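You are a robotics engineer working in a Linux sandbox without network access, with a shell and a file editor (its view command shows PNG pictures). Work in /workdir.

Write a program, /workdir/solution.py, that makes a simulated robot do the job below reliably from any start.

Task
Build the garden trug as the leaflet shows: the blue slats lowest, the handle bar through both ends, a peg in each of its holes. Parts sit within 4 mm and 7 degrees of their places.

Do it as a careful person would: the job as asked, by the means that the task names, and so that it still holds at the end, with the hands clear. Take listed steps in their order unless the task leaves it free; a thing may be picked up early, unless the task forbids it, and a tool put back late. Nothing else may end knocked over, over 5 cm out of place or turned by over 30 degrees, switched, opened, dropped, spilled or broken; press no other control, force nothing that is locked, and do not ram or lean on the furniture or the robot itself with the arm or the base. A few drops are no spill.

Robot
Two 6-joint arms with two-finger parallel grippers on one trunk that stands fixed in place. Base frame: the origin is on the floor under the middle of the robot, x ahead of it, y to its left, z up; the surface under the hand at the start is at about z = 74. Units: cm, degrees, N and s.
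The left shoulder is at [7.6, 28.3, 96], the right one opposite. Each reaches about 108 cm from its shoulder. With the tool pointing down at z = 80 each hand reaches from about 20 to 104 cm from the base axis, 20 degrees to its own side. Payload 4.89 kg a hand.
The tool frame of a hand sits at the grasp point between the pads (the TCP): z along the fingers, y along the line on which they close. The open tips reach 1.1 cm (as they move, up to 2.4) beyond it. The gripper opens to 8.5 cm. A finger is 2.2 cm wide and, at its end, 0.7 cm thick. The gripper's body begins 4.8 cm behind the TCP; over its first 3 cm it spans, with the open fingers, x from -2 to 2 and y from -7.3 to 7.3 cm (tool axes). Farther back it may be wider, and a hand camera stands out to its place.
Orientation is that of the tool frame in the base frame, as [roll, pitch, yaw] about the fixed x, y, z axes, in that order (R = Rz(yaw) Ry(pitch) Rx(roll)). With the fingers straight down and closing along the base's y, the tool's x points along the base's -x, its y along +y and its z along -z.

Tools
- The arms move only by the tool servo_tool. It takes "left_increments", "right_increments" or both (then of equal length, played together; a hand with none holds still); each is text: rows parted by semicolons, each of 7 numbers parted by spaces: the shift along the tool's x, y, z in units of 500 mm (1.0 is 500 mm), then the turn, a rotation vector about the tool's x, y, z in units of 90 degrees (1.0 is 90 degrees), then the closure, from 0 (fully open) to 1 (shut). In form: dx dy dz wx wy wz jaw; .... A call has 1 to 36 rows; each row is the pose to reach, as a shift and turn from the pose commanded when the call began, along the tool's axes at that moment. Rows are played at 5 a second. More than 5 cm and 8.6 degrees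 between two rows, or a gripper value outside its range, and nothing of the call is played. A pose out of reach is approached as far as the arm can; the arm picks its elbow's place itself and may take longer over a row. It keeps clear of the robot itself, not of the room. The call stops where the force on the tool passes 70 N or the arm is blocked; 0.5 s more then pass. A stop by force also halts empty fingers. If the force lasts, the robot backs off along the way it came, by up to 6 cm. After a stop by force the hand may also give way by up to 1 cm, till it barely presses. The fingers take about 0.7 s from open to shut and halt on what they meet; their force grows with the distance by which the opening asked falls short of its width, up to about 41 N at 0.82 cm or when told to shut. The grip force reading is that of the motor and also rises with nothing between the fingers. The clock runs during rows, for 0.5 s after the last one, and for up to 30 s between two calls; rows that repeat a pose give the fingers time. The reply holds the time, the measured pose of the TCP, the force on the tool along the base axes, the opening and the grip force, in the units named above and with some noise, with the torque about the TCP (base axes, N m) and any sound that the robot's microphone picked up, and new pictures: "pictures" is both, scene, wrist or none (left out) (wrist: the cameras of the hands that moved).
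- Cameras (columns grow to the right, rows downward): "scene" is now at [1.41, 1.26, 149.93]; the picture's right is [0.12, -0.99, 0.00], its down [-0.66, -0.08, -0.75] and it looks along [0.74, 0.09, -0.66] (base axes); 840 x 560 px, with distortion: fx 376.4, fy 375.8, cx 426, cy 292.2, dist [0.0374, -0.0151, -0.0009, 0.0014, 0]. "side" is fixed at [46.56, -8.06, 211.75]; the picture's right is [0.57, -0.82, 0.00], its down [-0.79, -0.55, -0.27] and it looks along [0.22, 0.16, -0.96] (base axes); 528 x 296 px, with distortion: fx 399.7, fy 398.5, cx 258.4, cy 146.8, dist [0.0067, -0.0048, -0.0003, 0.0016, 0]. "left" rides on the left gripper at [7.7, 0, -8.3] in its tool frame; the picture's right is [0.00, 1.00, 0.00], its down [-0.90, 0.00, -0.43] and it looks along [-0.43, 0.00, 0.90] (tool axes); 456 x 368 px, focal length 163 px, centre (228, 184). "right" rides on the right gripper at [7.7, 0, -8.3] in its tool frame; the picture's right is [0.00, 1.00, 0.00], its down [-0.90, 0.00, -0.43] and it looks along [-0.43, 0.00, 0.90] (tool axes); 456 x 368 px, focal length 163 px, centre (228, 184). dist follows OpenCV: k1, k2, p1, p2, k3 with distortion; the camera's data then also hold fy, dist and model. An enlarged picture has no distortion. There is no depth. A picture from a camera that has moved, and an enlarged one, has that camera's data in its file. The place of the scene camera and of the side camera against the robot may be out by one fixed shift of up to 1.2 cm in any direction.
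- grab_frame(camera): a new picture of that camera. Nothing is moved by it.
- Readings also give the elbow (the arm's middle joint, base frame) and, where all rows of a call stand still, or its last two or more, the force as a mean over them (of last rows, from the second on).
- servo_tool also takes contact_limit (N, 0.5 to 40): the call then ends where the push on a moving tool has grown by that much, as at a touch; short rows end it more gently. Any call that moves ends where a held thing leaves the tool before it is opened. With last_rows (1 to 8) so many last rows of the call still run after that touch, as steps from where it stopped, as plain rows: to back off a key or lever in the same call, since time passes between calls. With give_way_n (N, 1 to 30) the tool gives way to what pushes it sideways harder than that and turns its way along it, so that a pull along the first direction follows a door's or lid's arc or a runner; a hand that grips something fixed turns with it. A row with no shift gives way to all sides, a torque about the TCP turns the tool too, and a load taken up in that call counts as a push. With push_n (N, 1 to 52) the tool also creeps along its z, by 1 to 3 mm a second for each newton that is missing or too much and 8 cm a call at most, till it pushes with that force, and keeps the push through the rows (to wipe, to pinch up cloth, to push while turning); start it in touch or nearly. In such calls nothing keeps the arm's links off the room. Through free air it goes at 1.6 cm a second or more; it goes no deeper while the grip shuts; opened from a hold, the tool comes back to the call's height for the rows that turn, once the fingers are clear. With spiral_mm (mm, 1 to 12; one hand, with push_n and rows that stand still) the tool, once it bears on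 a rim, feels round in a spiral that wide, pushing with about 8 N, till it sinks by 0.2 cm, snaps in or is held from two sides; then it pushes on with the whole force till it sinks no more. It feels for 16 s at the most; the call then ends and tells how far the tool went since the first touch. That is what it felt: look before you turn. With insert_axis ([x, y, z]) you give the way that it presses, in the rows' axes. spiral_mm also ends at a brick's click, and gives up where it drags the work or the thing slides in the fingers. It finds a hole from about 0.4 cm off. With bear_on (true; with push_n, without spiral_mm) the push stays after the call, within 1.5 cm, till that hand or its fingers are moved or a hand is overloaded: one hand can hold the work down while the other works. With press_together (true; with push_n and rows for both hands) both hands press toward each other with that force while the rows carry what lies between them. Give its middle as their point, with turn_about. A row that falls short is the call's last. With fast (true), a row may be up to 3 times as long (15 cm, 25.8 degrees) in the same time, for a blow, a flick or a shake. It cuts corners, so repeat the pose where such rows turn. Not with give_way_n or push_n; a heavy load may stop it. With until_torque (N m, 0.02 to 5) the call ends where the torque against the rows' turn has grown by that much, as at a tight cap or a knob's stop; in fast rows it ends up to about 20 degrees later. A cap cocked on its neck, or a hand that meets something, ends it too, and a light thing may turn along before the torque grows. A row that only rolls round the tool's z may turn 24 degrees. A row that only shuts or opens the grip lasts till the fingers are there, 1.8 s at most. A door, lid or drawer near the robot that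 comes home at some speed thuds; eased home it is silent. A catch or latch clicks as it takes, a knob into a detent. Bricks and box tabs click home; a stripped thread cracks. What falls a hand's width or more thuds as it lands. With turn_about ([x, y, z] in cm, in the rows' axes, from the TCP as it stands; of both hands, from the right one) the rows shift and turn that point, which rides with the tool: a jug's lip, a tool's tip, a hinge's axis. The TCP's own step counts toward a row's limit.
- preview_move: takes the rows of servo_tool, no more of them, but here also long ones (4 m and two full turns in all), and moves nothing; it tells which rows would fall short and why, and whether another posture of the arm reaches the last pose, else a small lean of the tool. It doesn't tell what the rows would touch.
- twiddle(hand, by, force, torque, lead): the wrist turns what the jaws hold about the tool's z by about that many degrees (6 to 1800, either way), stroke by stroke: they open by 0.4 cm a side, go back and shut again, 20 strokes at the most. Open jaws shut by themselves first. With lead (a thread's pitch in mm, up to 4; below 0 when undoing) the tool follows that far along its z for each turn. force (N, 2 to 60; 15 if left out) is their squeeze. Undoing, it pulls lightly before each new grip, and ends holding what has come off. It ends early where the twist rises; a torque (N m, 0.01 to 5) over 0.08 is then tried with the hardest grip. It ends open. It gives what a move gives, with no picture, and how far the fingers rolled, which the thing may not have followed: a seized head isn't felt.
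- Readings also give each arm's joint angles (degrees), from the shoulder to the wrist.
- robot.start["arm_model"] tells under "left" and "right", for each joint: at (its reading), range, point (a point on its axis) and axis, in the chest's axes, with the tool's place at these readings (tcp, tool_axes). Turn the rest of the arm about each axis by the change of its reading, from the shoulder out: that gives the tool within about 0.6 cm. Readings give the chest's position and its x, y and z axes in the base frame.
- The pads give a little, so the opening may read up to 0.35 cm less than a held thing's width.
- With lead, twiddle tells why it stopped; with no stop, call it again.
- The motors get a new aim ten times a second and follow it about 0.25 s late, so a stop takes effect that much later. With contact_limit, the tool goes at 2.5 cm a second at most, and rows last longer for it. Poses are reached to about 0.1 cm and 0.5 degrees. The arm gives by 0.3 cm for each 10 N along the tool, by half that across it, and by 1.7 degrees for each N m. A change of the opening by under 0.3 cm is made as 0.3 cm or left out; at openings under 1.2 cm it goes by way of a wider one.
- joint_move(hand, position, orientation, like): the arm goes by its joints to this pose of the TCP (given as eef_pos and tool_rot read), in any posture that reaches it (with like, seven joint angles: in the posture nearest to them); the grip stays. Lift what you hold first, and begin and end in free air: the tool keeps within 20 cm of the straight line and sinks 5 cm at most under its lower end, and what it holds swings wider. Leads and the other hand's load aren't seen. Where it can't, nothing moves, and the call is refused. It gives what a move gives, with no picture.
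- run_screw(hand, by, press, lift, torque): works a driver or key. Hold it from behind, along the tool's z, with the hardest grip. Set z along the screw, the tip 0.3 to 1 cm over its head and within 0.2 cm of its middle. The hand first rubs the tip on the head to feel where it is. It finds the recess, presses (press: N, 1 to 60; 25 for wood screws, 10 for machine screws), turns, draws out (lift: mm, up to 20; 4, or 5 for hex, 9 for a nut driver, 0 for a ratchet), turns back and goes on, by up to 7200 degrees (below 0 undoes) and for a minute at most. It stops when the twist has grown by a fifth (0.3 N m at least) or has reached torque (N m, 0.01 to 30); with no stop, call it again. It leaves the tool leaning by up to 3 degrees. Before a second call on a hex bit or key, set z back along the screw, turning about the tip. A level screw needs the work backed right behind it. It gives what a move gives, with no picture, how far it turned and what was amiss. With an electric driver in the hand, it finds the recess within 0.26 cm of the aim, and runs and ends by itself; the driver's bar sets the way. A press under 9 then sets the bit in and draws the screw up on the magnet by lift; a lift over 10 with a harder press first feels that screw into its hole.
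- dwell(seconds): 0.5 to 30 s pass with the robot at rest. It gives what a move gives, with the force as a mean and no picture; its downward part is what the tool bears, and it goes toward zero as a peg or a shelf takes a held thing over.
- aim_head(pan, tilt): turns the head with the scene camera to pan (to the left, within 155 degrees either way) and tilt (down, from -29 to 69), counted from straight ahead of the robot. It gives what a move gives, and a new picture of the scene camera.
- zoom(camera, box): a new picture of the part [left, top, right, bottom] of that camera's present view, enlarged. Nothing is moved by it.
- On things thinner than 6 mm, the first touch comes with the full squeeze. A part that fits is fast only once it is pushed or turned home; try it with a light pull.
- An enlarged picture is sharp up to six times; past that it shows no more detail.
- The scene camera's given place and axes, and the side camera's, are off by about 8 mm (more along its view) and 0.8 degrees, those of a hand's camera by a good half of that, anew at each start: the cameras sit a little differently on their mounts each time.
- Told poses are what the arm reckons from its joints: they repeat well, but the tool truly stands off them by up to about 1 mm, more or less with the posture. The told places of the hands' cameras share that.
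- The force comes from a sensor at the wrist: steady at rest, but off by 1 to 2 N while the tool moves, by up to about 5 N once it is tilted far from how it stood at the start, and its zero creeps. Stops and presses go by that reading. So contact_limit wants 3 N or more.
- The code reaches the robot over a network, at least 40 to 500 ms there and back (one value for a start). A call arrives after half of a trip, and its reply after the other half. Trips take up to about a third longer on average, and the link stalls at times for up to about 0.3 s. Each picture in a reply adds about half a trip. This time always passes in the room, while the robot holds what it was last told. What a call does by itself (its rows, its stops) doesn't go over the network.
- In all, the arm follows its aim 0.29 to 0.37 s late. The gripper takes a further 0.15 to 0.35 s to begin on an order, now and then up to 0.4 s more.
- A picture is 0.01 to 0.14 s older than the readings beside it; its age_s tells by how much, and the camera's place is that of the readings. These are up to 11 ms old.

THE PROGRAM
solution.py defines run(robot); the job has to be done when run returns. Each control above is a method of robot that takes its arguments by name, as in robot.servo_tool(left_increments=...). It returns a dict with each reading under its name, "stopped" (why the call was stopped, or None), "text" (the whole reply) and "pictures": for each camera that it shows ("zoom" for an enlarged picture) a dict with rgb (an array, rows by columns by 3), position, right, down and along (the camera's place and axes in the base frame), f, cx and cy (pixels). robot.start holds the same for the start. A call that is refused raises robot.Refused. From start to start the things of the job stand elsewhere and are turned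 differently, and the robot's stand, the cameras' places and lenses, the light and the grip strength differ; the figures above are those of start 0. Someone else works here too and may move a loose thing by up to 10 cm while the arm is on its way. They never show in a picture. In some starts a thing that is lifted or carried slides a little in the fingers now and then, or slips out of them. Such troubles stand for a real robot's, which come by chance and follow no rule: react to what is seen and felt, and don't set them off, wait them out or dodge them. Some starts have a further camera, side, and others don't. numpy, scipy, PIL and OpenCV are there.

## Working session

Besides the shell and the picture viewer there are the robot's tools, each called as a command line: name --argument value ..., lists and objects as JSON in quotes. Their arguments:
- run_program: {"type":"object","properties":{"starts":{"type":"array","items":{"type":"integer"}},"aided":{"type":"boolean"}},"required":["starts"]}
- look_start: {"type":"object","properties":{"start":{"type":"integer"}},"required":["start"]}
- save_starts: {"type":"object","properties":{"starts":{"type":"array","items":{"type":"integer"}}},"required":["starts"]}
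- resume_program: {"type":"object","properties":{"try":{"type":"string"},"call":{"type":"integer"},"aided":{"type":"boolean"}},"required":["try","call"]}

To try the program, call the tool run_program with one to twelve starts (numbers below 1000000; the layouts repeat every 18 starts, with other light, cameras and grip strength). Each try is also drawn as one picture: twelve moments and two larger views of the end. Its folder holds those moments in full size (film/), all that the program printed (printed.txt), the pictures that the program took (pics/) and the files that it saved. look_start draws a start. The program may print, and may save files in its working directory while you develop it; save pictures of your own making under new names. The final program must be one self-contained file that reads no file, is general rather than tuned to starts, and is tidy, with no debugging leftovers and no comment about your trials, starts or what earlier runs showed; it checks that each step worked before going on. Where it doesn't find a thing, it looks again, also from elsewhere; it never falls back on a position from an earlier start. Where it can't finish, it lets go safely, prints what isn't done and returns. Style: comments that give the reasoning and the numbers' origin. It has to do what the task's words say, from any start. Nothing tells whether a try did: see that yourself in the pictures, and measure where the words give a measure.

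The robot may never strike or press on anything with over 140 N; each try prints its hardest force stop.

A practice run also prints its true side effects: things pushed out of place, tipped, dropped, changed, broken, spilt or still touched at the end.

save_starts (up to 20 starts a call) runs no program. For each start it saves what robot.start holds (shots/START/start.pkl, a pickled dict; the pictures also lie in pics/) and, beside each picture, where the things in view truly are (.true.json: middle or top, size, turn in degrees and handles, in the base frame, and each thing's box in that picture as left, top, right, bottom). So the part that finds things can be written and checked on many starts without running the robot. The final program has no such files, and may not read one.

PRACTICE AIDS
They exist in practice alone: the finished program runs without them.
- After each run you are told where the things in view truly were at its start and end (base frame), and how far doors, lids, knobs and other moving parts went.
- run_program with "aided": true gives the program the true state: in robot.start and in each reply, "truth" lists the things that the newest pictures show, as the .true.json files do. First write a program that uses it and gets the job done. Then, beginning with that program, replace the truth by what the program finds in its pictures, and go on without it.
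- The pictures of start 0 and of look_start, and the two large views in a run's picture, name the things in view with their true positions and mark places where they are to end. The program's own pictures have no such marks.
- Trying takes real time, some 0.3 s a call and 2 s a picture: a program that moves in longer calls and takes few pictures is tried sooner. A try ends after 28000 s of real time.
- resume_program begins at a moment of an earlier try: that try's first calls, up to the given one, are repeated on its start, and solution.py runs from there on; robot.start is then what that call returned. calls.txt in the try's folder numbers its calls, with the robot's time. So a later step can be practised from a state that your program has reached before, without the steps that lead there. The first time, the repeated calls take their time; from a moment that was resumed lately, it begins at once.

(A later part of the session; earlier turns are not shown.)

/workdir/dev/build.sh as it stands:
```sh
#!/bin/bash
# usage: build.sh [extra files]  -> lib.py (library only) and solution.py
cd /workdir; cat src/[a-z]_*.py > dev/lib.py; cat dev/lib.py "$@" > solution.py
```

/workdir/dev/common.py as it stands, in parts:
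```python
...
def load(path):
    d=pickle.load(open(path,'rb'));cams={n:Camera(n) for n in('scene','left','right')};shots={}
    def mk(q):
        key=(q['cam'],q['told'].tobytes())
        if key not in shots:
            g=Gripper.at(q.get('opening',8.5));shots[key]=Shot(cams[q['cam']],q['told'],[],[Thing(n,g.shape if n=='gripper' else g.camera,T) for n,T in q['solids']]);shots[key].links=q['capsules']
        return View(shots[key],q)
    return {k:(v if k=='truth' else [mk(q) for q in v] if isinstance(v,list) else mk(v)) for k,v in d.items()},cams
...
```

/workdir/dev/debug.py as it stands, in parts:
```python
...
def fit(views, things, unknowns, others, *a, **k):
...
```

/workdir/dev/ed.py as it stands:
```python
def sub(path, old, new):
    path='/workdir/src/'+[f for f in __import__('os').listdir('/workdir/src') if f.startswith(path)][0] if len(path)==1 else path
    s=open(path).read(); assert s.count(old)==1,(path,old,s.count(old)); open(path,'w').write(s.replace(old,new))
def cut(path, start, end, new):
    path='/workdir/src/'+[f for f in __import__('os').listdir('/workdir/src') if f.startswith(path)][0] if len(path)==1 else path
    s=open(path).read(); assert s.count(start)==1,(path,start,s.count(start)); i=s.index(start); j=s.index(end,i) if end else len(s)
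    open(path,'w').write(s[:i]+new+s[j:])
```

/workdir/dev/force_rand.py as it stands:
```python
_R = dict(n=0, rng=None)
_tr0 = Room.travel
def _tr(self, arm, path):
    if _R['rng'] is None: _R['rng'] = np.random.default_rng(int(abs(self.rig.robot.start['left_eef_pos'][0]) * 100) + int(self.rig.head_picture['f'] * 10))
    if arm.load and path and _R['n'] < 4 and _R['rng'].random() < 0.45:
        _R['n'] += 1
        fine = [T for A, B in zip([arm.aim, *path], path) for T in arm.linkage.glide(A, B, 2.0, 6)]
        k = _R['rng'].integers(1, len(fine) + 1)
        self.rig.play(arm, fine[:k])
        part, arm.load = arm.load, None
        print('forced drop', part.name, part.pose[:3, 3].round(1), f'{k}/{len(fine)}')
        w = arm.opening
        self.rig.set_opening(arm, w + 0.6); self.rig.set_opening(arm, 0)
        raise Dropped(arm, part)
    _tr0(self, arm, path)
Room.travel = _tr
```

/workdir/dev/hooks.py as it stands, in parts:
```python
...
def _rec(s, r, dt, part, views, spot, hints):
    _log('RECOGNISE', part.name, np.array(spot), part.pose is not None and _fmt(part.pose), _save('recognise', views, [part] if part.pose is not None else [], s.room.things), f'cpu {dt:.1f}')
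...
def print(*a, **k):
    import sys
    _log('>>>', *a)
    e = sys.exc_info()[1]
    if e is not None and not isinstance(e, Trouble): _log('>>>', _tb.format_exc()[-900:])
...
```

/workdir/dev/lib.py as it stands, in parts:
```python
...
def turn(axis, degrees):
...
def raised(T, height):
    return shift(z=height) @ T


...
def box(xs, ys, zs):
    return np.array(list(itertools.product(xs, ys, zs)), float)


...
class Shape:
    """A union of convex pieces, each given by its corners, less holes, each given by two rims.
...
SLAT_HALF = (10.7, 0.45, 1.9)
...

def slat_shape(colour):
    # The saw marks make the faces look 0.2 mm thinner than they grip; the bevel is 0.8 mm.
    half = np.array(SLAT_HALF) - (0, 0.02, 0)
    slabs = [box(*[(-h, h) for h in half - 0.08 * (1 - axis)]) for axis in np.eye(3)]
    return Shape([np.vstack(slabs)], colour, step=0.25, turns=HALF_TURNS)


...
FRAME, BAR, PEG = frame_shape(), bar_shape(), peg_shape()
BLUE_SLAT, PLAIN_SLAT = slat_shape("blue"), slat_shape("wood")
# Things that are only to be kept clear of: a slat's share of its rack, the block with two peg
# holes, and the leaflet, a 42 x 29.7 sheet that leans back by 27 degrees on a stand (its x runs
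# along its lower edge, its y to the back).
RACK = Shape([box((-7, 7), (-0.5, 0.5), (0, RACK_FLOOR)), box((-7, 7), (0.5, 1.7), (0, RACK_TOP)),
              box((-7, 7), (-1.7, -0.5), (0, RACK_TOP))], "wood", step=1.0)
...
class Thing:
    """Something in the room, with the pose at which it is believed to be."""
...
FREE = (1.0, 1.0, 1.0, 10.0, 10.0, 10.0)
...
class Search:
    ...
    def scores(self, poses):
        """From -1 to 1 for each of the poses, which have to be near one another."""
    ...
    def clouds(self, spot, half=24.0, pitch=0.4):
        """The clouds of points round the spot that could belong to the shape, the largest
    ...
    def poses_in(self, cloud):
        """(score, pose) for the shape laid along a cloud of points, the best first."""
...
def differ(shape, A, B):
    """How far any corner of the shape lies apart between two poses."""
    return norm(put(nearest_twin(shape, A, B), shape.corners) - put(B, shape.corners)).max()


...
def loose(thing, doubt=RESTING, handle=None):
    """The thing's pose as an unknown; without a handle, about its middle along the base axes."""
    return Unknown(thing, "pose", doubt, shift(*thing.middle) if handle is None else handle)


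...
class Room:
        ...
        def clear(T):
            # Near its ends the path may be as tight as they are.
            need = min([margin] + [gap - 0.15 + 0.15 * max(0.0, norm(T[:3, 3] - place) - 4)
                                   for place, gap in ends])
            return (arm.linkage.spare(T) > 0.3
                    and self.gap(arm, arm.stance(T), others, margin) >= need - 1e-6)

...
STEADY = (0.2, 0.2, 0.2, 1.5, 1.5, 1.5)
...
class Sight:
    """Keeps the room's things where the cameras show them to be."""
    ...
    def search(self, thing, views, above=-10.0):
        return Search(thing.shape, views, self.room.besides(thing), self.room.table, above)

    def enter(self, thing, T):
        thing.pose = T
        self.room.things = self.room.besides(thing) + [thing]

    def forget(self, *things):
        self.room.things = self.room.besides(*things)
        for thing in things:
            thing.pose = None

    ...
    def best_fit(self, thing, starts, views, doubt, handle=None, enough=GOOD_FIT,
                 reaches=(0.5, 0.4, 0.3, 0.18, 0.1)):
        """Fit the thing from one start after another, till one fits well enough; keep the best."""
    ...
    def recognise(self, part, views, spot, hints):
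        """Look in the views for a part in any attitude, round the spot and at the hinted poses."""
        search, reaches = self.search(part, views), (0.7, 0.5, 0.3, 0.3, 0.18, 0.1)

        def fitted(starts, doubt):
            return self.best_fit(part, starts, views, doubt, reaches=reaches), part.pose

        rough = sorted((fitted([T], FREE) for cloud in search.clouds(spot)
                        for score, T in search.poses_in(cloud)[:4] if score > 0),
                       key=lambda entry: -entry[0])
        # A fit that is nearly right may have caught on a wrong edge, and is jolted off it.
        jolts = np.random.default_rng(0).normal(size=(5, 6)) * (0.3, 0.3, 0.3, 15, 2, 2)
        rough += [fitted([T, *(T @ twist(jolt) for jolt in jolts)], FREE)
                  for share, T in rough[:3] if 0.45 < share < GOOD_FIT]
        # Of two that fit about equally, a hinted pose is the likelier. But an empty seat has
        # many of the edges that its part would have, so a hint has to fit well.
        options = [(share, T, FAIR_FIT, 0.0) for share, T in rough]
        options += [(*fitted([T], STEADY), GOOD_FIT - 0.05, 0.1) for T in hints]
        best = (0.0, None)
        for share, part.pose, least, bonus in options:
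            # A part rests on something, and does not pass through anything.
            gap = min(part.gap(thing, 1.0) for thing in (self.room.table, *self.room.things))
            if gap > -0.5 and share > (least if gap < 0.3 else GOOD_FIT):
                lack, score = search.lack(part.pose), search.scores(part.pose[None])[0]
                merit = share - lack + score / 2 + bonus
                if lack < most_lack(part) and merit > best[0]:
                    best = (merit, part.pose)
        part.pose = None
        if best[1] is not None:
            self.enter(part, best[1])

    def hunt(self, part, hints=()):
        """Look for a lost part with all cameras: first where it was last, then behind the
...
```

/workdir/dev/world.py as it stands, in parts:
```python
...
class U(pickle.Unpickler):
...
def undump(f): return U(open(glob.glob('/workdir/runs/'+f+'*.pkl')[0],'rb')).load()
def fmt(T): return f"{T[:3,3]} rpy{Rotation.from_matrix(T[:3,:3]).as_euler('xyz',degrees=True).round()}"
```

View /workdir/tmp/a.jpg

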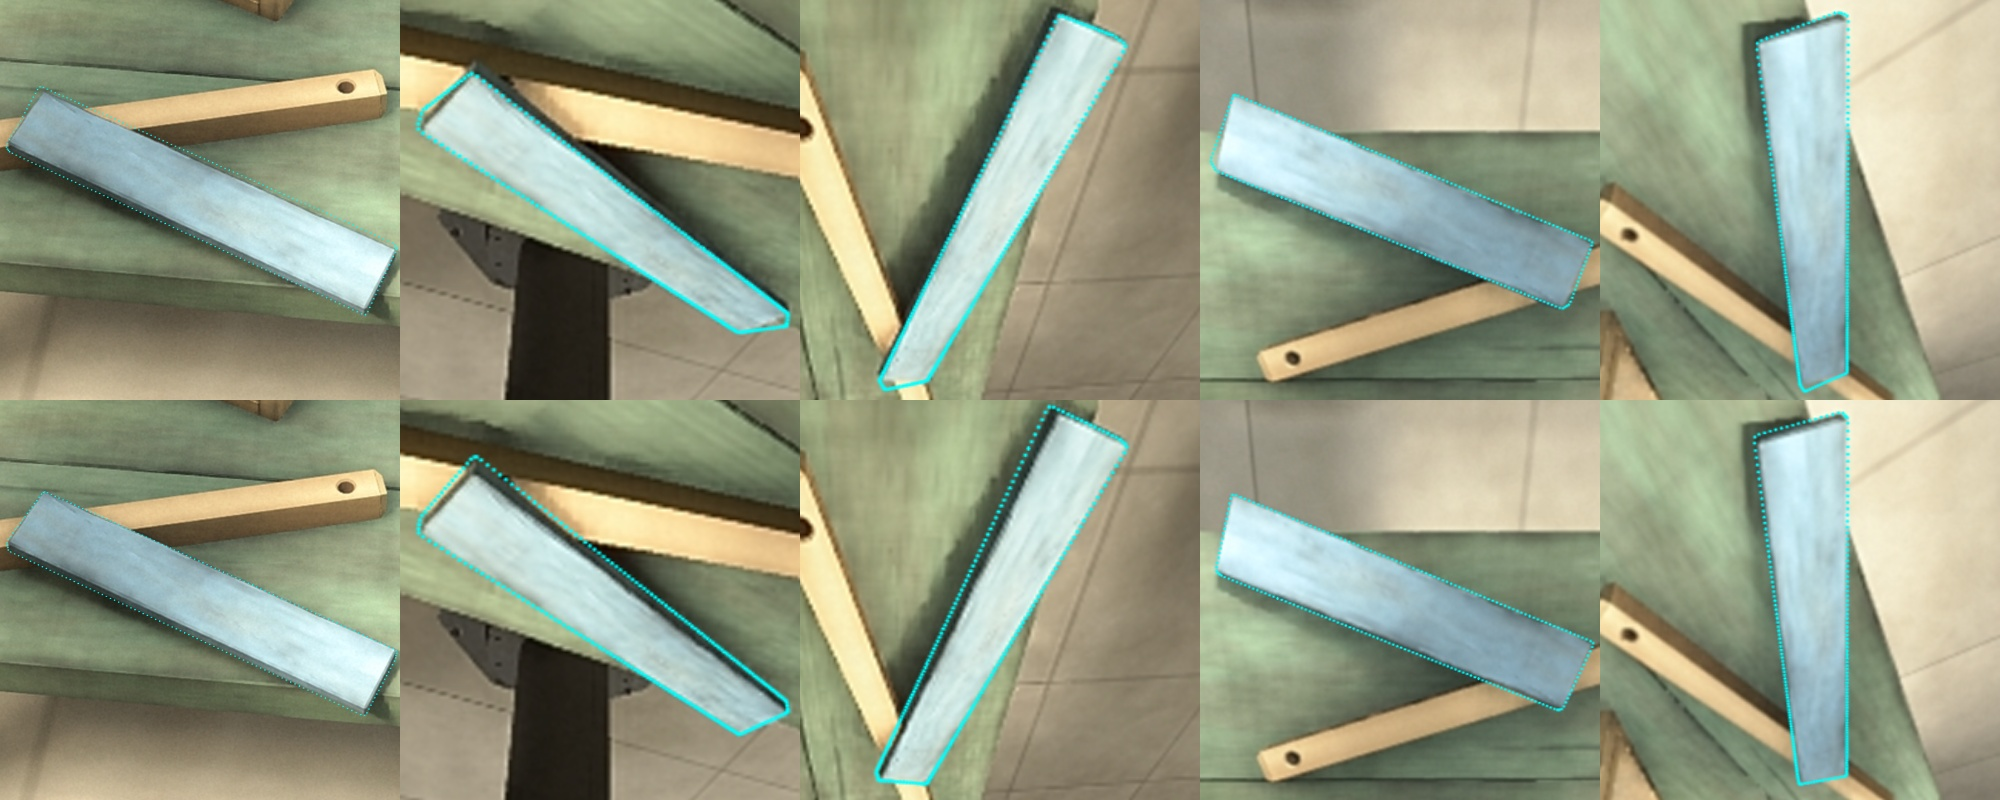

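```bash
cd /workdir/dev; cat > t_roll2.py <<'E'
from world import *
import lib
for name in sys.argv[1:]:
    d=undump(name);job,views,part=d['job'],d['views'],d['part'];s=job.sight
    for t in job.room.things+[job.room.table]: t.shape.__dict__.setdefault('holes',[])
    s.recognise(part,views,d['spot'],d['hints']);T0=part.pose;s.forget(part);se=s.search(part,views)
    h=np.array(SLAT_HALF)-(0.02,0.04,0.02)
    sharp=Thing('s',Shape([box(*[(-a,a) for a in h])],part.shape.colour,step=0.25),None)
    res=[];print(name)
    for roll in (0,-20,20,-35,35):
      for dz in (0,-0.4):
        sh=s.best_fit(part,[raised(T0@turn('x',roll),dz)],views,FREE,reaches=(0.5,0.3,0.3,0.18,0.1));T=part.pose
        if any(differ(part.shape,T,P)<0.15 for P in res) or sh<0.6: continue
        res.append(T)
        sh2=s.best_fit(sharp,[T],views,FREE,reaches=(0.18,0.18,0.1))
        gap=min(part.gap(t,1.0) for t in (job.room.table,*job.room.things))
        print('  ',roll,dz,'%.2f sharp %.2f score %.2f gap %.2f'%(sh,sh2,se.scores(T[None])[0],gap),fmt(T),fmt(sharp.pose))
E
python3 t_roll2.py 019_start1/d0098 019_start1/d0192 019_start1/d0365 019_start0/d0130 019_start0/d0156 019_start0/d0182 019_start5/d0251 019_start5/d0290 019_start7/d0141 019_start7/d0166 019_start6/d0161 019_start3/d0212 019_start3/d0256 019_start9/d0127 019_start8/d0187 019_start2/d0108
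```

```text
019_start1/d0098
   0 0 0.84 sharp 0.68 score 0.78 gap -0.17 [60.9 14.4 75.8] rpy[ 112.    5. -110.] [60.9 14.3 75.9] rpy[ 112.    5. -110.]
   -20 0 0.79 sharp 0.85 score 0.82 gap -0.04 [61.  14.3 75.5] rpy[  95.    6. -110.] [61.  14.4 75.5] rpy[  98.    6. -110.]
   20 -0.4 0.77 sharp 0.69 score 0.80 gap -0.42 [60.9 14.4 75.7] rpy[ 114.    6. -110.] [60.9 14.4 75.8] rpy[ 114.    6. -110.]
019_start1/d0192
   0 0 0.85 sharp 0.70 score 0.82 gap -0.23 [63.1 12.7 76.1] rpy[ 112.    7. -125.] [63.1 12.7 76.1] rpy[ 111.    7. -125.]
   -20 0 0.88 sharp 0.91 score 0.87 gap -0.01 [63.2 12.6 75.8] rpy[  94.    7. -125.] [63.2 12.6 75.8] rpy[  96.    7. -125.]
   20 -0.4 0.77 sharp 0.68 score 0.81 gap -0.48 [63.1 12.7 76. ] rpy[ 115.    7. -125.] [63.1 12.7 76.1] rpy[ 113.    7. -125.]
019_start1/d0365
   0 0 0.86 sharp 0.88 score 0.84 gap -0.03 [64.2 11.4 75.9] rpy[  93.    8. -133.] [64.2 11.4 75.9] rpy[  95.    8. -133.]
   20 0 0.69 sharp 0.57 score 0.78 gap -0.41 [64.1 11.5 76.1] rpy[ 112.    8. -133.] [64.1 11.5 76. ] rpy[ 114.    8. -133.]
   20 -0.4 0.68 sharp 0.60 score 0.77 gap -0.67 [64.2 11.5 75.9] rpy[ 116.    8. -133.] [64.2 11.5 76. ] rpy[ 117.    8. -133.]
   -35 0 0.68 sharp 0.61 score 0.73 gap -0.80 [64.2 11.4 75.7] rpy[  71.    8. -133.] [64.2 11.4 75.7] rpy[  70.    8. -133.]
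   -35 -0.4 0.70 sharp 0.63 score 0.69 gap -1.02 [64.2 11.5 75.6] rpy[  67.    8. -133.] [64.2 11.5 75.6] rpy[  66.    8. -133.]
019_start0/d0130
   0 0 0.83 sharp 0.69 score 0.78 gap -0.29 [63.5  8.  75.9] rpy[  76.    6. -158.] [63.5  8.  75.9] rpy[  76.    6. -158.]
   20 -0.4 0.76 sharp 0.79 score 0.81 gap -0.09 [63.5  8.1 75.7] rpy[  92.    7. -158.] [63.4  8.1 75.7] rpy[  92.    7. -158.]
019_start0/d0156
   0 0 0.73 sharp 0.68 score 0.82 gap -0.27 [62.7 10.1 75.8] rpy[  76.    7. -159.] [62.8 10.1 75.8] rpy[  75.    7. -159.]
   20 0 0.74 sharp 0.81 score 0.85 gap -0.02 [62.8 10.2 75.7] rpy[  92.    7. -159.] [62.8 10.2 75.6] rpy[  92.    6. -159.]
   -35 -0.4 0.65 sharp 0.55 score 0.69 gap -1.28 [62.7 10.3 75.2] rpy[  57.    6. -159.] [62.7 10.3 75.3] rpy[  56.    7. -159.]
019_start0/d0182
   0 0 0.81 sharp 0.85 score 0.82 gap -0.10 [62.1 12.5 75.5] rpy[  93.    6. -159.] [62.1 12.5 75.5] rpy[  93.    6. -159.]
   -20 0 0.75 sharp 0.69 score 0.71 gap -0.24 [62.1 12.4 75.8] rpy[  77.    6. -159.] [62.1 12.4 75.9] rpy[  75.    6. -159.]
   -35 -0.4 0.62 sharp 0.57 score 0.71 gap -0.77 [62.1 12.4 75.4] rpy[  72.    7. -159.] [62.1 12.4 75.6] rpy[  73.    7. -159.]
   35 0 0.67 sharp 0.60 score 0.71 gap -1.08 [62.2 12.4 75.3] rpy[ 122.    6. -159.] [62.2 12.4 75.3] rpy[ 122.    6. -159.]
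   35 -0.4 0.67 sharp 0.61 score 0.69 gap -1.14 [62.3 12.4 75.2] rpy[ 124.    6. -159.] [62.3 12.4 75.3] rpy[ 123.    6. -159.]
019_start5/d0251
   0 0 0.88 sharp 0.66 score 0.53 gap -0.11 [ 77.3 -15.2  76.5] rpy[  78.    0. -158.] [ 77.3 -15.2  76.5] rpy[  77.    0. -158.]
   -20 0 0.89 sharp 0.67 score 0.48 gap -0.11 [ 77.4 -15.2  76.6] rpy[  78.    1. -158.] [ 77.3 -15.2  76.6] rpy[  77.    1. -158.]
   -20 -0.4 0.62 sharp 0.47 score 0.31 gap -0.57 [ 77.4 -15.1  76.1] rpy[  62.    1. -158.] [ 77.4 -15.1  76.1] rpy[  62.    2. -158.]
   20 -0.4 0.81 sharp 0.85 score 0.56 gap 0.02 [ 77.3 -15.1  76.3] rpy[  89.    0. -159.] [ 77.4 -15.1  76.2] rpy[  90.    0. -158.]
019_start5/d0290
   0 0 0.90 sharp 0.67 score 0.12 gap 0.01 [ 77.9 -14.8  76.7] rpy[  78.   -1. -160.] [ 77.9 -14.8  76.7] rpy[  77.   -1. -161.]
   -20 -0.4 0.60 sharp 0.57 score -0.07 gap -0.52 [ 78.4 -14.7  76. ] rpy[  61.   -0. -159.] [ 78.5 -14.7  76. ] rpy[  61.   -0. -159.]
   20 0 0.71 sharp 0.61 score 0.24 gap 0.52 [ 77.2 -14.   77.2] rpy[  80.   -1. -161.] [ 77.2 -14.3  77.1] rpy[  78.    1. -157.]
   20 -0.4 0.69 sharp 0.78 score 0.11 gap -0.09 [ 78.1 -14.6  76.3] rpy[  91.   -2. -162.] [ 78.3 -14.8  76.2] rpy[  91.   -1. -160.]
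   -35 0 0.63 sharp 0.50 score 0.06 gap -0.58 [ 78.3 -15.5  76. ] rpy[  34.   -1. -161.] [ 78.6 -16.   75.5] rpy[  31.   -1. -160.]
019_start7/d0141
   0 0 0.73 sharp 0.70 score 0.57 gap -0.41 [67.5 14.6 75.6] rpy[120.  -4. -74.] [67.5 14.6 75.6] rpy[121.  -5. -73.]
   0 -0.4 0.77 sharp 0.70 score 0.58 gap -0.62 [67.5 14.6 75.5] rpy[121.  -5. -73.] [67.5 14.5 75.6] rpy[121.  -5. -73.]
   -20 0 0.79 sharp 0.85 score 0.60 gap -0.01 [67.6 14.6 75.6] rpy[101.  -4. -73.] [67.6 14.6 75.5] rpy[102.  -4. -73.]
   -35 -0.4 0.66 sharp 0.70 score 0.58 gap -0.48 [67.7 14.5 75.3] rpy[ 89.  -4. -73.] [67.7 14.5 75.3] rpy[ 91.  -3. -73.]
019_start7/d0166
   0 0 0.87 sharp 0.89 score 0.59 gap -0.02 [69.3 15.2 75.7] rpy[ 90.  -0. 116.] [69.2 15.2 75.6] rpy[ 89.  -0. 116.]
   -20 -0.4 0.75 sharp 0.73 score 0.52 gap -0.48 [69.1 15.2 75.5] rpy[ 76.  -0. 116.] [69.1 15.2 75.5] rpy[ 77.   0. 116.]
   20 0 0.86 sharp 0.74 score 0.57 gap -0.10 [69.4 15.3 75.9] rpy[102.   0. 116.] [69.3 15.3 75.9] rpy[103.   0. 116.]
   20 -0.4 0.75 sharp 0.80 score 0.59 gap -0.46 [69.3 15.2 75.4] rpy[ 99.   0. 116.] [69.2 15.2 75.6] rpy[ 94.  -0. 116.]
   -35 -0.4 0.76 sharp 0.64 score 0.48 gap -0.59 [69.3 15.2 75.2] rpy[ 59.   0. 116.] [69.3 15.2 75.2] rpy[ 58.   0. 116.]
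   35 0 0.79 sharp 0.66 score 0.60 gap -0.45 [69.3 15.2 75.5] rpy[117.   0. 116.] [69.3 15.2 75.6] rpy[115.   0. 116.]
   35 -0.4 0.82 sharp 0.64 score 0.55 gap -0.57 [69.2 15.2 75.3] rpy[122.   0. 116.] [69.2 15.2 75.3] rpy[122.   0. 116.]
019_start6/d0161
   0 0 0.97 sharp 0.88 score 0.71 gap 0.11 [75.3 -2.7 76.6] rpy[  63.   -7. -104.] [75.3 -2.7 76.6] rpy[  63.   -7. -104.]
   -20 0 0.81 sharp 0.79 score 0.58 gap 0.18 [75.4 -2.7 76.9] rpy[  52.   -7. -104.] [75.4 -2.8 77. ] rpy[  53.   -7. -104.]
   -20 -0.4 0.66 sharp 0.60 score 0.59 gap -0.71 [75.  -2.6 76.2] rpy[  44.   -7. -104.] [75.  -2.6 76.2] rpy[  43.   -7. -104.]
   35 0 0.72 sharp 0.74 score 0.46 gap 0.10 [75.4 -2.7 76.9] rpy[  75.   -7. -104.] [75.4 -2.7 76.8] rpy[  74.   -7. -104.]
019_start3/d0212
   0 0 0.80 sharp 0.83 score 0.64 gap 0.01 [ 78.1 -11.2  75.4] rpy[ 82.   4. 111.] [ 78.1 -11.2  75.4] rpy[ 80.   4. 111.]
   -35 -0.4 0.74 sharp 0.57 score 0.48 gap -1.20 [ 78.3 -11.2  75. ] rpy[ 46.   4. 111.] [ 78.3 -11.2  75. ] rpy[ 45.   4. 111.]
   35 0 0.75 sharp 0.69 score 0.61 gap -0.03 [ 78.1 -11.2  75.7] rpy[ 94.   4. 111.] [ 78.  -11.2  75.7] rpy[ 95.   4. 110.]
   35 -0.4 0.64 sharp 0.53 score 0.56 gap -0.98 [ 78.  -11.3  74.9] rpy[119.   4. 111.] [ 78.  -11.3  74.9] rpy[119.   4. 111.]
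019_start3/d0256
   0 0 0.88 sharp 0.89 score 0.50 gap -0.07 [66.1  2.3 76.4] rpy[ 90.   0. 175.] [66.1  2.3 76.4] rpy[ 89.   0. 175.]
   -20 -0.4 0.70 sharp 0.89 score 0.50 gap -0.23 [66.1  2.3 76.3] rpy[ 86.  -0. 175.] [66.1  2.3 76.4] rpy[ 89.   0. 175.]
   20 0 0.78 sharp 0.68 score 0.47 gap -0.16 [66.   2.3 76.6] rpy[102.   0. 175.] [66.   2.3 76.7] rpy[103.   0. 175.]
   -35 0 0.73 sharp 0.78 score 0.46 gap -0.12 [66.   2.2 76.6] rpy[ 78.   0. 175.] [66.   2.3 76.5] rpy[ 85.   0. 175.]
   -35 -0.4 0.60 sharp 0.54 score 0.41 gap -0.72 [66.   2.3 76.1] rpy[ 63.   2. 175.] [66.   2.3 76.2] rpy[ 63.   2. 175.]
   35 0 0.69 sharp 0.65 score 0.47 gap -0.51 [66.   2.3 76.5] rpy[109.   0. 175.] [66.   2.3 76.5] rpy[108.   0. 175.]
   35 -0.4 0.63 sharp 0.56 score 0.41 gap -0.98 [66.   2.2 76.2] rpy[117.   0. 175.] [66.   2.3 76.3] rpy[114.   0. 175.]Traceback (most recent call last):
  File "/workdir/dev/t_roll2.py", line 4, in <module>
    d=undump(name);job,views,part=d['job'],d['views'],d['part'];s=job.sight
                                           ~^^^^^^^^^
KeyError: 'views'
```

```bash
cd /workdir/dev; cat > e19.py <<'E'
from ed import *
sub('a','''def slat_shape(colour):
    # The saw marks make the faces look 0.2 mm thinner than they grip; the bevel is 0.8 mm.
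    half = np.array(SLAT_HALF) - (0, 0.02, 0)
    slabs = [box(*[(-h, h) for h in half - 0.08 * (1 - axis)]) for axis in np.eye(3)]
''','''def slat_shape(colour, bevel=0.08):
    # The saw marks make the faces look 0.2 mm thinner than they grip.
    half = np.array(SLAT_HALF) - (0, 0.02, 0)
    slabs = [box(*[(-h, h) for h in half - bevel * (1 - axis)]) for axis in np.eye(3)]
''')
sub('a','''BLUE_SLAT, PLAIN_SLAT = slat_shape("blue"), slat_shape("wood")
''','''BLUE_SLAT, PLAIN_SLAT = slat_shape("blue"), slat_shape("wood")
# A fallen slat's dark side is easily taken for its shadow, which falsifies its roll by about 15
# degrees. Without the bevels the model's creases count as edges too, and they settle that.
CREASED = {shape: slat_shape(shape.colour, bevel=0.0) for shape in (BLUE_SLAT, PLAIN_SLAT)}
''')
cut('f','''        search, reaches = self.search(part, views), (0.7''','''        # Of two that fit''','''        search, reaches = self.search(part, views), (0.7, 0.5, 0.3, 0.3, 0.18, 0.18, 0.1)
        model = Thing(part.name, CREASED.get(part.shape, part.shape), None)

        def fitted(starts, doubt):
            return self.best_fit(model, starts, views, doubt, None, 0.9, reaches), model.pose

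        rough = sorted((fitted([T], FREE) for cloud in search.clouds(spot)
                        for score, T in search.poses_in(cloud)[:4] if score > 0),
                       key=lambda entry: -entry[0])
        # A fit that is nearly right may have caught on a wrong edge, and is jolted off it.
        rough += [fitted((raised(T @ turn("x", roll), -drop) for roll in (-20, 20, 0)
                          for drop in (0, 0.4)), FREE) for share, T in rough[:2] if share > 0.45]
''')
E
python3 e19.py; cd /workdir; dev/build.sh dev/debug.py dev/hooks.py dev/force_rand.py; cd dev; cat > t_y.py <<'E'
from world import *
import lib
bf=Sight.best_fit;L=[]
def g(s,thing,starts,views,doubt,*a,**k):
    r=bf(s,thing,starts,views,doubt,*a,**k);L.append((r,doubt is STEADY));return r
Sight.best_fit=g
for run in sys.argv[1:]:
  for f in sorted(glob.glob(f'/workdir/runs/{run}*_rec.pkl' if '/' in run else f'/workdir/runs/{run}/d*_rec.pkl')):
    try: d=U(open(f,'rb')).load()
    except Exception as e: print(f,e);continue
    job,views,part=d['job'],d['views'],d['part']
    for t in job.room.things+[job.room.table]:
        if not hasattr(t.shape,'holes'): t.shape.holes=[]
    for v in views:
        for t in v.shot.solids: t.shape.__dict__.setdefault('holes',[])
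    L.clear();t0=time.process_time();job.sight.recognise(part,views,d['spot'],d['hints'])
    n=int(f.split('/d')[-1][:4]);old=[l for l in open(f.rsplit('/',1)[0]+'/log.txt') if 'RECOGNISE' in l and int(l[1:].split()[0])==n]
    print(f[14:-8],part.name,part.pose is not None and fmt(part.pose),'free %.2f'%max([r for r,h in L if not h]+[0]),'hints',[round(float(r),2) for r,h in L if h],'%.0fs'%(time.process_time()-t0),'| was',' '.join(old[0].split(']',2)[2].split()).split(' o0')[0] if old else '',flush=True)
E
(timeout 570 python3 t_y.py 017_start56 017_start63 017_start75 018_start0 018_start11 018_start13 019_start5 019_start0 019_start2 > ../tmp/y1.txt 2>&1 &) ; timeout 570 python3 t_y.py 019_start1/d009 019_start1/d019 019_start1/d034 019_start3 019_start4 019_start6 019_start7 019_start8 019_start9 > ../tmp/y2.txt 2>&1; sleep 5; cat ../tmp/y1.txt ../tmp/y2.txt
```

```text
017_start56/d0078 blue slat [77.2 21.4 77.1] rpy[  1.  -0. -92.] free 0.92 hints [0.93, 0.93, 0.3] 7s | was [77.17 21.46 77.15] rpy[ 0.4 -0. -92. ]
017_start56/d0123 blue slat [67.9 21.7 77. ] rpy[-1. -0. 88.] free 0.96 hints [0.97, 0.98] 6s | was [67.85 21.72 77.09] rpy[-0.4 -0. 88.3]
017_start56/d0169 plain slat [77.2 21.4 80.8] rpy[-1.  0. 88.] free 0.72 hints [0.94, 0.95, 0.51] 13s | was [77.15 21.4 80.92] rpy[-0.5 0. 88.2]
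017_start56/d0214 plain slat [67.8 21.6 80.9] rpy[-2.  0. 88.] free 0.00 hints [0.94, 0.94] 2s | was [67.77 21.56 80.94] rpy[-0.4 -0.1 88.3]
017_start56/d0269 bar [72.5 21.5 88.9] rpy[  1.  -0. -92.] free 0.43 hints [0.95, 0.95] 10s | was [72.54 21.48 88.93] rpy[ 0.8 -0. -91.6]
017_start56/d0321 peg [72.9 34.4 89.6] rpy[-1.  0. 88.] free 0.96 hints [0.94, 0.94, 0.0] 7s | was [72.9 34.43 89.58] rpy[-0.8 0.3 88.5]
017_start56/d0375 peg [72.2  8.6 89.6] rpy[-1. -0. 88.] free 0.95 hints [0.95, 0.95] 4s | was [72.21 8.6 89.63] rpy[-1. -0.4 88.4]
017_start63/d0083 blue slat [95.7 18.2 77. ] rpy[-1.  0. 97.] free 0.91 hints [0.92, 0.92, 0.36] 4s | was [95.66 18.23 77.1 ] rpy[ 0.2 0.2 97.2]
017_start63/d0142 blue slat [86.3 17.1 77. ] rpy[  0.   0. -83.] free 0.95 hints [0.96, 0.96] 4s | was [86.31 17.07 77.12] rpy[ -0.3 -0. -82.9]
017_start63/d0192 plain slat [95.8 18.3 80.8] rpy[-2.  0. 97.] free 0.92 hints [0.96, 0.96, 0.52] 9s | was [95.74 18.23 80.84] rpy[-0.1 0.1 97.3]
017_start63/d0252 plain slat [86.4 17.1 80.8] rpy[-4.  0. 97.] free 0.00 hints [0.92, 0.93] 3s | was [86.34 17.08 80.9 ] rpy[ 0.3 -0.1 -83.1]
017_start63/d0304 bar [91.  17.6 89. ] rpy[-1.  0. 97.] free 0.51 hints [0.95, 0.96] 16s | was [90.96 17.58 88.98] rpy[-0.9 0. 97.3]
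017_start63/d0356 peg [92.7  4.8 89.6] rpy[-0. -0. 82.] free 0.98 hints [0.97, 0.97, 0.92] 4s | was [92.7 4.76 89.64] rpy[-0.5 -0.3 97.3]
017_start63/d0404 peg [89.4 30.5 89.6] rpy[  1.   0. -83.] free 0.89 hints [0.87, 0.87] 6s | was [89.36 30.47 89.63] rpy[-0.9 -0. 97.3]
017_start75/d0078 blue slat [86.4  6.9 77. ] rpy[ -1.  -0. 105.] free 0.91 hints [0.91, 0.91, 0.34] 6s | was [86.36 6.82 77.01] rpy[ 0. -0.2 104.7]
017_start75/d0109 blue slat [73.9  0.8 75.8] rpy[ -1.  -0. 104.] free 0.92 hints [0.33, 0.41] 9s | was [73.9 0.78 75.88] rpy[ -0.4 -0.2 104.2]
017_start75/d0152 blue slat [77.3  4.5 77. ] rpy[ -1.  -0. 105.] free 0.93 hints [0.94, 0.96] 10s | was [77.25 4.49 77.03] rpy[ -0.1 0.4 -74.7]
017_start75/d0203 plain slat [86.3  6.8 80.8] rpy[  2.   0. -75.] free 0.91 hints [0.94, 0.94, 0.58] 12s | was [86.28 6.83 80.87] rpy[ 1.3 0.2 -75.3]
017_start75/d0250 plain slat [77.2  4.5 80.8] rpy[ -2.  -0. 105.] free 0.00 hints [0.94, 0.94] 3s | was [77.18 4.46 80.86] rpy[ -0.4 -0.1 104.7]
017_start75/d0306 bar [81.7  5.7 88.9] rpy[ -1.  -0. 105.] free 0.41 hints [0.96, 0.96] 12s | was [81.66 5.66 88.91] rpy[ -0.6 -0.1 104.9]
017_start75/d0359 peg [85.  -6.9 89.6] rpy[  1.  -0. -75.] free 0.92 hints [0.91, 0.91, 0.0] 4s | was [84.99 -6.86 89.6 ] rpy[ 0.8 -0.3 -74.9]
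017_start75/d0391 peg [69.1 -0.4 74.9] rpy[-91. -15.  25.] free 0.84 hints [0.24, 0.48] 6s | was [69.12 -0.38 74.88] rpy[-91.7 -38.1 25.1]
017_start75/d0440 peg [78.4 18.2 89.6] rpy[ -1.   0. 105.] free 0.92 hints [0.89, 0.89] 4s | was [78.43 18.21 89.62] rpy[ -1. 0.1 104.9]
018_start0/d0069 blue slat [85.5 16.8 77.1] rpy[-1.  0. 88.] free 0.94 hints [0.38, 0.91, 0.38] 6s | was [85.49 16.75 77.16] rpy[ 0.5 0. 87.9]
018_start0/d0154 plain slat [85.5 16.9 80.9] rpy[-1.  0. 88.] free 0.91 hints [0.45, 0.94, 0.61] 9s | was [85.48 16.85 80.92] rpy[ 0.5 0.1 87.7]
018_start0/d0165 peg [90.6  7.9 76.6] rpy[ 1. -0. -3.] free 0.99 hints [0.96] 4s | was [90.63 7.91 76.58] rpy[ 1. -0.4 -3.1]
018_start0/d0245 bar [80.8 19.9 88.9] rpy[  0.  -0. -92.] free 0.65 hints [0.94, 0.88] 19s | was [80.85 19.87 88.94] rpy[ 0.1 -0. -91.9]
018_start0/d0317 peg [81.3 30.  89.6] rpy[-1.  0. 88.] free 0.96 hints [0.47, 0.95, 0.67] 4s | was [81.26 29.95 89.62] rpy[-1. 0.2 87.6]
018_start0/d0349 peg [ 97.  -16.7  74.8] rpy[ 81. -79. -63.] free 0.87 hints [0.29, 0.52] 5s | was [ 97.02 -16.64 74.86] rpy[-16.9 -85.8 31.7]
018_start11/d0068 blue slat [94.9 22.6 75.7] rpy[37. -0. 89.] free 0.90 hints [0.43, 0.43, 0.32] 10s | was [94.86 22.59 75.76] rpy[37.6 -0.2 89.2]
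018_start11/d0114 blue slat [94.9 22.6 75.7] rpy[37. -0. 89.] free 0.93 hints [0.93, 0.31] 10s | was [94.86 22.6 75.75] rpy[37.4 -0.1 89.1]
018_start13/d0102 blue slat [78.6 21.4 77.1] rpy[-1.  0. 88.] free 0.97 hints [0.4, 0.97] 9s | was [78.55 21.43 77.15] rpy[-0.8 0. 88.1]
018_start13/d0180 plain slat [78.6 21.4 80.9] rpy[-1. -0. 88.] free 0.80 hints [0.51, 0.91] 15s | was [78.54 21.4 81.01] rpy[ 0.5 0. 88.2]
018_start13/d0230 bar [83.5 23.9 88.9] rpy[  0.  -0. -92.] free 0.94 hints [0.92, 0.82] 13s | was [83.47 23.84 88.89] rpy[ 0.2 -0.1 -92. ]
018_start13/d0241 peg [95.1 20.4 76.5] rpy[ 1. -1. -2.] free 0.99 hints [0.99] 4s | was [95.13 20.42 76.55] rpy[ 0.5 -0.7 -2.1]
018_start13/d0352 peg [82.8  8.2 89.6] rpy[-2. -0. 88.] free 0.89 hints [0.35, 0.86] 5s | was [82.81 8.18 89.58] rpy[-1.8 -0.2 88. ]
019_start5/d0096 blue slat [56.6 -0.5 75.9] rpy[-180.    0. -164.] free 0.95 hints [0.32, 0.27] 5s | was [56.66 -0.47 75.88] rpy[ -0.2 0. -164.5]
019_start5/d0202 plain slat [ 77.3 -15.1  76.2] rpy[  90.   -0. -159.] free 0.83 hints [0.2, 0.53] 16s | was False
019_start1/d0098 blue slat [61.  14.3 75.5] rpy[  98.    6. -110.] free 0.78 hints [0.31, 0.33] 7s | was [60.92 14.35 75.84] rpy[ 112.5 5.4 -109.8]
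019_start1/d0192 blue slat [63.2 12.6 75.8] rpy[  96.    7. -125.] free 0.86 hints [0.39, 0.37] 6s | was [63.12 12.67 76.08] rpy[ 111.9 7. -125. ]
019_start1/d0344 blue slat [64.2 11.5 75.9] rpy[  95.    8. -133.] free 0.86 hints [0.36, 0.31] 6s | was [64.13 11.5 76.11] rpy[ 112.3 7.6 -133.4]
019_start3/d0098 blue slat [69.4 -9.4 74.4] rpy[ 89.  -0. -91.] free 0.91 hints [0.33, 0.32] 5s | was [69.41 -9.39 74.48] rpy[ 90. -0.3 -91.4]
019_start3/d0212 plain slat [ 78.1 -11.2  75.4] rpy[ 83.   4. 111.] free 0.81 hints [0.36, 0.64] 13s | was [ 78.08 -11.16 75.41] rpy[ 82.1 3.8 110.7]
019_start3/d0256 plain slat [66.1  2.3 76.4] rpy[ 90.   0. 175.] free 0.87 hints [0.2, 0.55] 11s | was [66.06 2.28 76.4 ] rpy[ 89.9 0.1 175.1]
019_start3/d0288 plain slat [ 67.6 -12.4  74.4] rpy[  90.   -0. -115.] free 0.88 hints [0.28, 0.58] 10s | was [ 67.58 -12.4 74.41] rpy[ 90.3 -0.1 -115. ]
019_start4/d0046 peg [83.7 33.2 76.4] rpy[ 1.  0. -3.] free 0.99 hints [] 3s | was [83.66 33.23 76.45] rpy[ 0.6 0.3 -4.6]
019_start4/d0077 blue slat [73.8 37.5 75.8] rpy[179.   0. 138.] free 0.94 hints [0.21, 0.43, 0.32] 5s | was [73.77 37.47 75.92] rpy[179.7 0.1 138. ]
019_start4/d0107 blue slat [83.7 48.6 74.5] rpy[ 88.  -0. -87.] free 0.81 hints [0.22, 0.28, 0.3] 11s | was [83.74 48.65 74.43] rpy[ 92.6 0. -86.5]
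019_start4/d0168 blue slat [83.9 44.7 74.4] rpy[ 89.  -0. -87.] free 0.89 hints [0.77, 0.44] 7s | was [83.86 44.68 74.45] rpy[ 91.2 0.1 -87.1]
019_start4/d0279 plain slat [61.8 11.4 77.8] rpy[-0. -0. 87.] free 0.85 hints [0.39, 0.58] 11s | was [61.82 11.39 77.93] rpy[-180. -0. -93.1]
019_start4/d0340 bar [65.2 52.6 75. ] rpy[  -0.   -0. -143.] free 0.96 hints [0.2, 0.61] 8s | was [65.19 52.64 74.98] rpy[ -0.1 -0. -143.2]
019_start4/d0400 peg [84.  24.2 74.8] rpy[-90.   4.   2.] free 0.91 hints [0.17, 0.45, 0.0] 4s | was [84.02 24.17 74.78] rpy[-89.7 0.9 2.2]
019_start4/d0428 peg [87.7 -3.5 74.9] rpy[ 89. -45. -13.] free 0.92 hints [0.26, 0.0, 0.39] 4s | was [87.73 -3.51 74.87] rpy[ 88.5 45.2 -14.8]
019_start6/d0161 plain slat [75.3 -2.7 76.6] rpy[  63.   -7. -104.] free 0.84 hints [0.33, 0.57] 12s | was [75.32 -2.66 76.59] rpy[116.6 7.3 75.8]
019_start6/d0235 bar [66.9 38.7 75. ] rpy[  90.   -0. -103.] free 0.94 hints [0.4, 0.33] 10s | was [66.91 38.65 75.03] rpy[ 89.8 -0. -102.7]
019_start6/d0265 bar [58.2  8.9 75. ] rpy[ 89.   0. 113.] free 0.98 hints [0.26, 0.37] 11s | was [58.16 8.85 75. ] rpy[ 89.1 0. 113. ]
019_start6/d0310 bar [58.5  2.  75. ] rpy[  0.   0. 117.] free 0.93 hints [0.25, 0.34] 10s | was [58.48 2.03 74.99] rpy[ 0.2 0.1 116.9]
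019_start7/d0044 peg [83.1  1.2 76.6] rpy[-1. -1.  4.] free 0.97 hints [] 4s | was [83.13 1.23 76.58] rpy[-1.2 -0.6 3.1]
019_start7/d0076 blue slat [85.2 27.9 75.8] rpy[179.   0.  96.] free 0.94 hints [0.43, 0.26, 0.32] 6s | was [85.2 27.94 75.87] rpy[-0.9 -0. 96.2]
019_start7/d0141 blue slat [67.6 14.6 75.5] rpy[102.  -5. -74.] free 0.78 hints [0.42, 0.37] 8s | was [67.49 14.56 75.63] rpy[119.6 -4. -73.5]
019_start7/d0166 blue slat [69.3 15.2 75.6] rpy[ 90.  -0. 116.] free 0.82 hints [0.36, 0.36] 8s | was [69.27 15.24 75.65] rpy[ 90.2 -0. 115.7]
019_start7/d0197 blue slat [ 54.1 -13.2  74.5] rpy[-88.   0.  90.] free 0.83 hints [0.83, 0.39] 6s | was [ 54.12 -13.18 74.45] rpy[-89.6 -0. 90. ]
019_start7/d0227 blue slat [ 54.7 -13.   74.5] rpy[ 88.  -0. -90.] free 0.84 hints [0.45, 0.37] 7s | was [ 54.75 -12.99 74.46] rpy[ 89.5 -0. -89.7]
019_start7/d0248 blue slat [ 54.7 -22.5  74.5] rpy[ 89.  -0. -90.] free 0.84 hints [0.52, 0.41] 8s | was [ 54.74 -22.53 74.47] rpy[ 89.3 0.1 -89.7]
019_start7/d0279 blue slat [55.3 -6.3 74.4] rpy[ 89.  -0. -99.] free 0.88 hints [0.34, 0.38] 7s | was [55.28 -6.31 74.44] rpy[ 89.7 0.1 -98.9]
019_start8/d0066 blue slat [70.  17.9 75.8] rpy[   2.    0. -107.] free 0.90 hints [0.33, 0.35, 0.37] 4s | was [69.98 17.96 75.83] rpy[ 0.3 0.3 -106.8]
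019_start8/d0095 blue slat [70.4 20.9 75.8] rpy[178.  -0.  78.] free 0.86 hints [0.31, 0.44, 0.37] 7s | was [70.31 20.95 75.92] rpy[-179.6 -0. 77.9]
019_start8/d0157 blue slat [ 70.8 -13.9  75.8] rpy[-2.  0. 85.] free 0.86 hints [0.37, 0.49] 17s | was [ 70.71 -13.91 75.9 ] rpy[ 0.1 0. 85.2]
019_start8/d0187 blue slat [ 59.3 -11.2  78.1] rpy[ -3.  13. 169.] free 0.91 hints [0.31, 0.27] 4s | was [ 59.27 -11.23 78.12] rpy[ -2.8 12.6 169. ]
019_start8/d0328 bar [64.5 36.6 75. ] rpy[   0.    0. -103.] free 0.93 hints [0.28, 0.33] 12s | was [64.46 36.65 74.97] rpy[ 0.1 0.1 -103. ]
019_start9/d0065 blue slat [82.6 43.8 74.4] rpy[ 91.   0. 121.] free 0.84 hints [0.33, 0.33, 0.31] 9s | was [82.58 43.78 74.5 ] rpy[ 89.8 0.2 121.4]
019_start9/d0097 blue slat [ 69.  -13.   74.4] rpy[-90.  -0.  90.] free 0.85 hints [0.85, 0.42, 0.34] 7s | was [ 69.02 -13.04 74.4 ] rpy[-90.3 -0.4 90.1]
019_start9/d0127 blue slat [69.5  3.1 74.4] rpy[  90.    0. -151.] free 0.89 hints [0.21, 0.42, 0.33] 7s | was [69.51 3.14 74.38] rpy[ 88.7 0.1 -150.7]
019_start9/d0157 blue slat [68.7  3.5 74.4] rpy[  91.    0. -161.] free 0.86 hints [0.22, 0.43, 0.29] 7s | was [68.68 3.52 74.39] rpy[ 90.4 0.2 -160.7]
019_start9/d0187 blue slat [68.6  4.1 74.4] rpy[  91.    0. -166.] free 0.84 hints [0.21, 0.41, 0.31] 10s | was [68.62 4.12 74.4 ] rpy[ 91.2 0.1 -166.3]
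```

```bash
cd /workdir/dev; sleep 60; tail -n +38 ../tmp/y1.txt; cat > e20.py <<'E'
from ed import *
sub('f','''        if best[1] is not None:
            self.enter(part, best[1])
''','''        if best[1] is not None:
            self.enter(part, best[1])
            fit(views, [part], [loose(part, STEADY)], self.room.things, (0.18, 0.1))
''')
E
python3 e20.py; cd /workdir; dev/build.sh dev/debug.py dev/hooks.py dev/force_rand.py; cd dev;  timeout 400 python3 t_y.py 017_start63/d025 017_start56/d021 019_start1/d009 019_start1/d019 019_start0/d013 019_start0/d015 019_start7/d014 019_start8/d0157 019_start4/d0107 019_start5/d025 019_start5/d026 019_start5/d029 019_start5/d033
```

```text
019_start5/d0202 plain slat [ 77.3 -15.1  76.2] rpy[  90.   -0. -159.] free 0.83 hints [0.2, 0.53] 16s | was False
019_start5/d0213 plain slat False free 0.76 hints [0.37, 0.46] 6s | was False
019_start5/d0226 plain slat False free 0.32 hints [0.21, 0.61] 7s | was False
019_start5/d0239 plain slat False free 0.00 hints [0.0, 0.51] 2s | was False
019_start5/d0251 plain slat [ 77.3 -15.1  76.6] rpy[  75.    0. -158.] free 0.67 hints [0.19, 0.5] 12s | was False
019_start5/d0263 plain slat False free 0.38 hints [0.69, 0.55] 3s | was [74.34 15.68 81.09] rpy[-5.7 -0.7 93.7]
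019_start5/d0290 plain slat False free 0.75 hints [0.5, 0.47] 11s | was False
019_start5/d0301 plain slat False free 0.67 hints [0.4, 0.47] 8s | was False
019_start5/d0314 plain slat False free 0.50 hints [0.65, 0.62] 8s | was False
019_start5/d0327 plain slat False free 0.00 hints [0.54, 0.65] 2s | was False
019_start5/d0339 plain slat [ 77.4 -15.1  76.2] rpy[  89.   -0. -159.] free 0.80 hints [0.47, 0.47] 11s | was [74.43 15.72 81.02] rpy[ 5.6 0.8 -86.1]
017_start63/d0252 plain slat [86.5 17.1 80.9] rpy[-4.  0. 97.] free 0.00 hints [0.92, 0.93] 3s | was [86.34 17.08 80.9 ] rpy[ 0.3 -0.1 -83.1]
017_start56/d0214 plain slat [67.8 21.6 80.9] rpy[-0. -0. 88.] free 0.00 hints [0.94, 0.94] 2s | was [67.77 21.56 80.94] rpy[-0.4 -0.1 88.3]
019_start1/d0098 blue slat [61.  14.3 75.5] rpy[  96.    6. -110.] free 0.78 hints [0.31, 0.33] 7s | was [60.92 14.35 75.84] rpy[ 112.5 5.4 -109.8]
019_start1/d0192 blue slat [63.2 12.6 75.8] rpy[  94.    7. -125.] free 0.86 hints [0.39, 0.37] 7s | was [63.12 12.67 76.08] rpy[ 111.9 7. -125. ]
019_start0/d0130 blue slat [63.5  8.  75.8] rpy[  76.    6. -158.] free 0.78 hints [0.31, 0.37] 11s | was [63.47 8.04 75.85] rpy[ 76.6 6.4 -158.4]
019_start0/d0156 blue slat [62.8 10.1 75.7] rpy[  74.    7. -159.] free 0.66 hints [0.24, 0.32] 7s | was [62.75 10.14 75.8 ] rpy[ 76.4 6.8 -159.2]
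019_start7/d0141 blue slat [67.6 14.6 75.6] rpy[101.  -4. -73.] free 0.78 hints [0.42, 0.37] 9s | was [67.49 14.56 75.63] rpy[119.6 -4. -73.5]
019_start8/d0157 blue slat [ 70.7 -13.9  75.9] rpy[-0.  0. 85.] free 0.86 hints [0.37, 0.49] 17s | was [ 70.71 -13.91 75.9 ] rpy[ 0.1 0. 85.2]
019_start4/d0107 blue slat [83.7 48.6 74.5] rpy[ 91.   0. -87.] free 0.81 hints [0.22, 0.28, 0.3] 10s | was [83.74 48.65 74.43] rpy[ 92.6 0. -86.5]
019_start5/d0251 plain slat [ 77.4 -15.2  76.5] rpy[  77.    0. -158.] free 0.67 hints [0.19, 0.5] 12s | was False
019_start5/d0263 plain slat False free 0.38 hints [0.69, 0.55] 3s | was [74.34 15.68 81.09] rpy[-5.7 -0.7 93.7]
019_start5/d0290 plain slat False free 0.75 hints [0.5, 0.47] 12s | was False
019_start5/d0339 plain slat [ 77.3 -15.1  76.3] rpy[  89.    0. -159.] free 0.80 hints [0.47, 0.47] 11s | was [74.43 15.72 81.02] rpy[ 5.6 0.8 -86.1]
```

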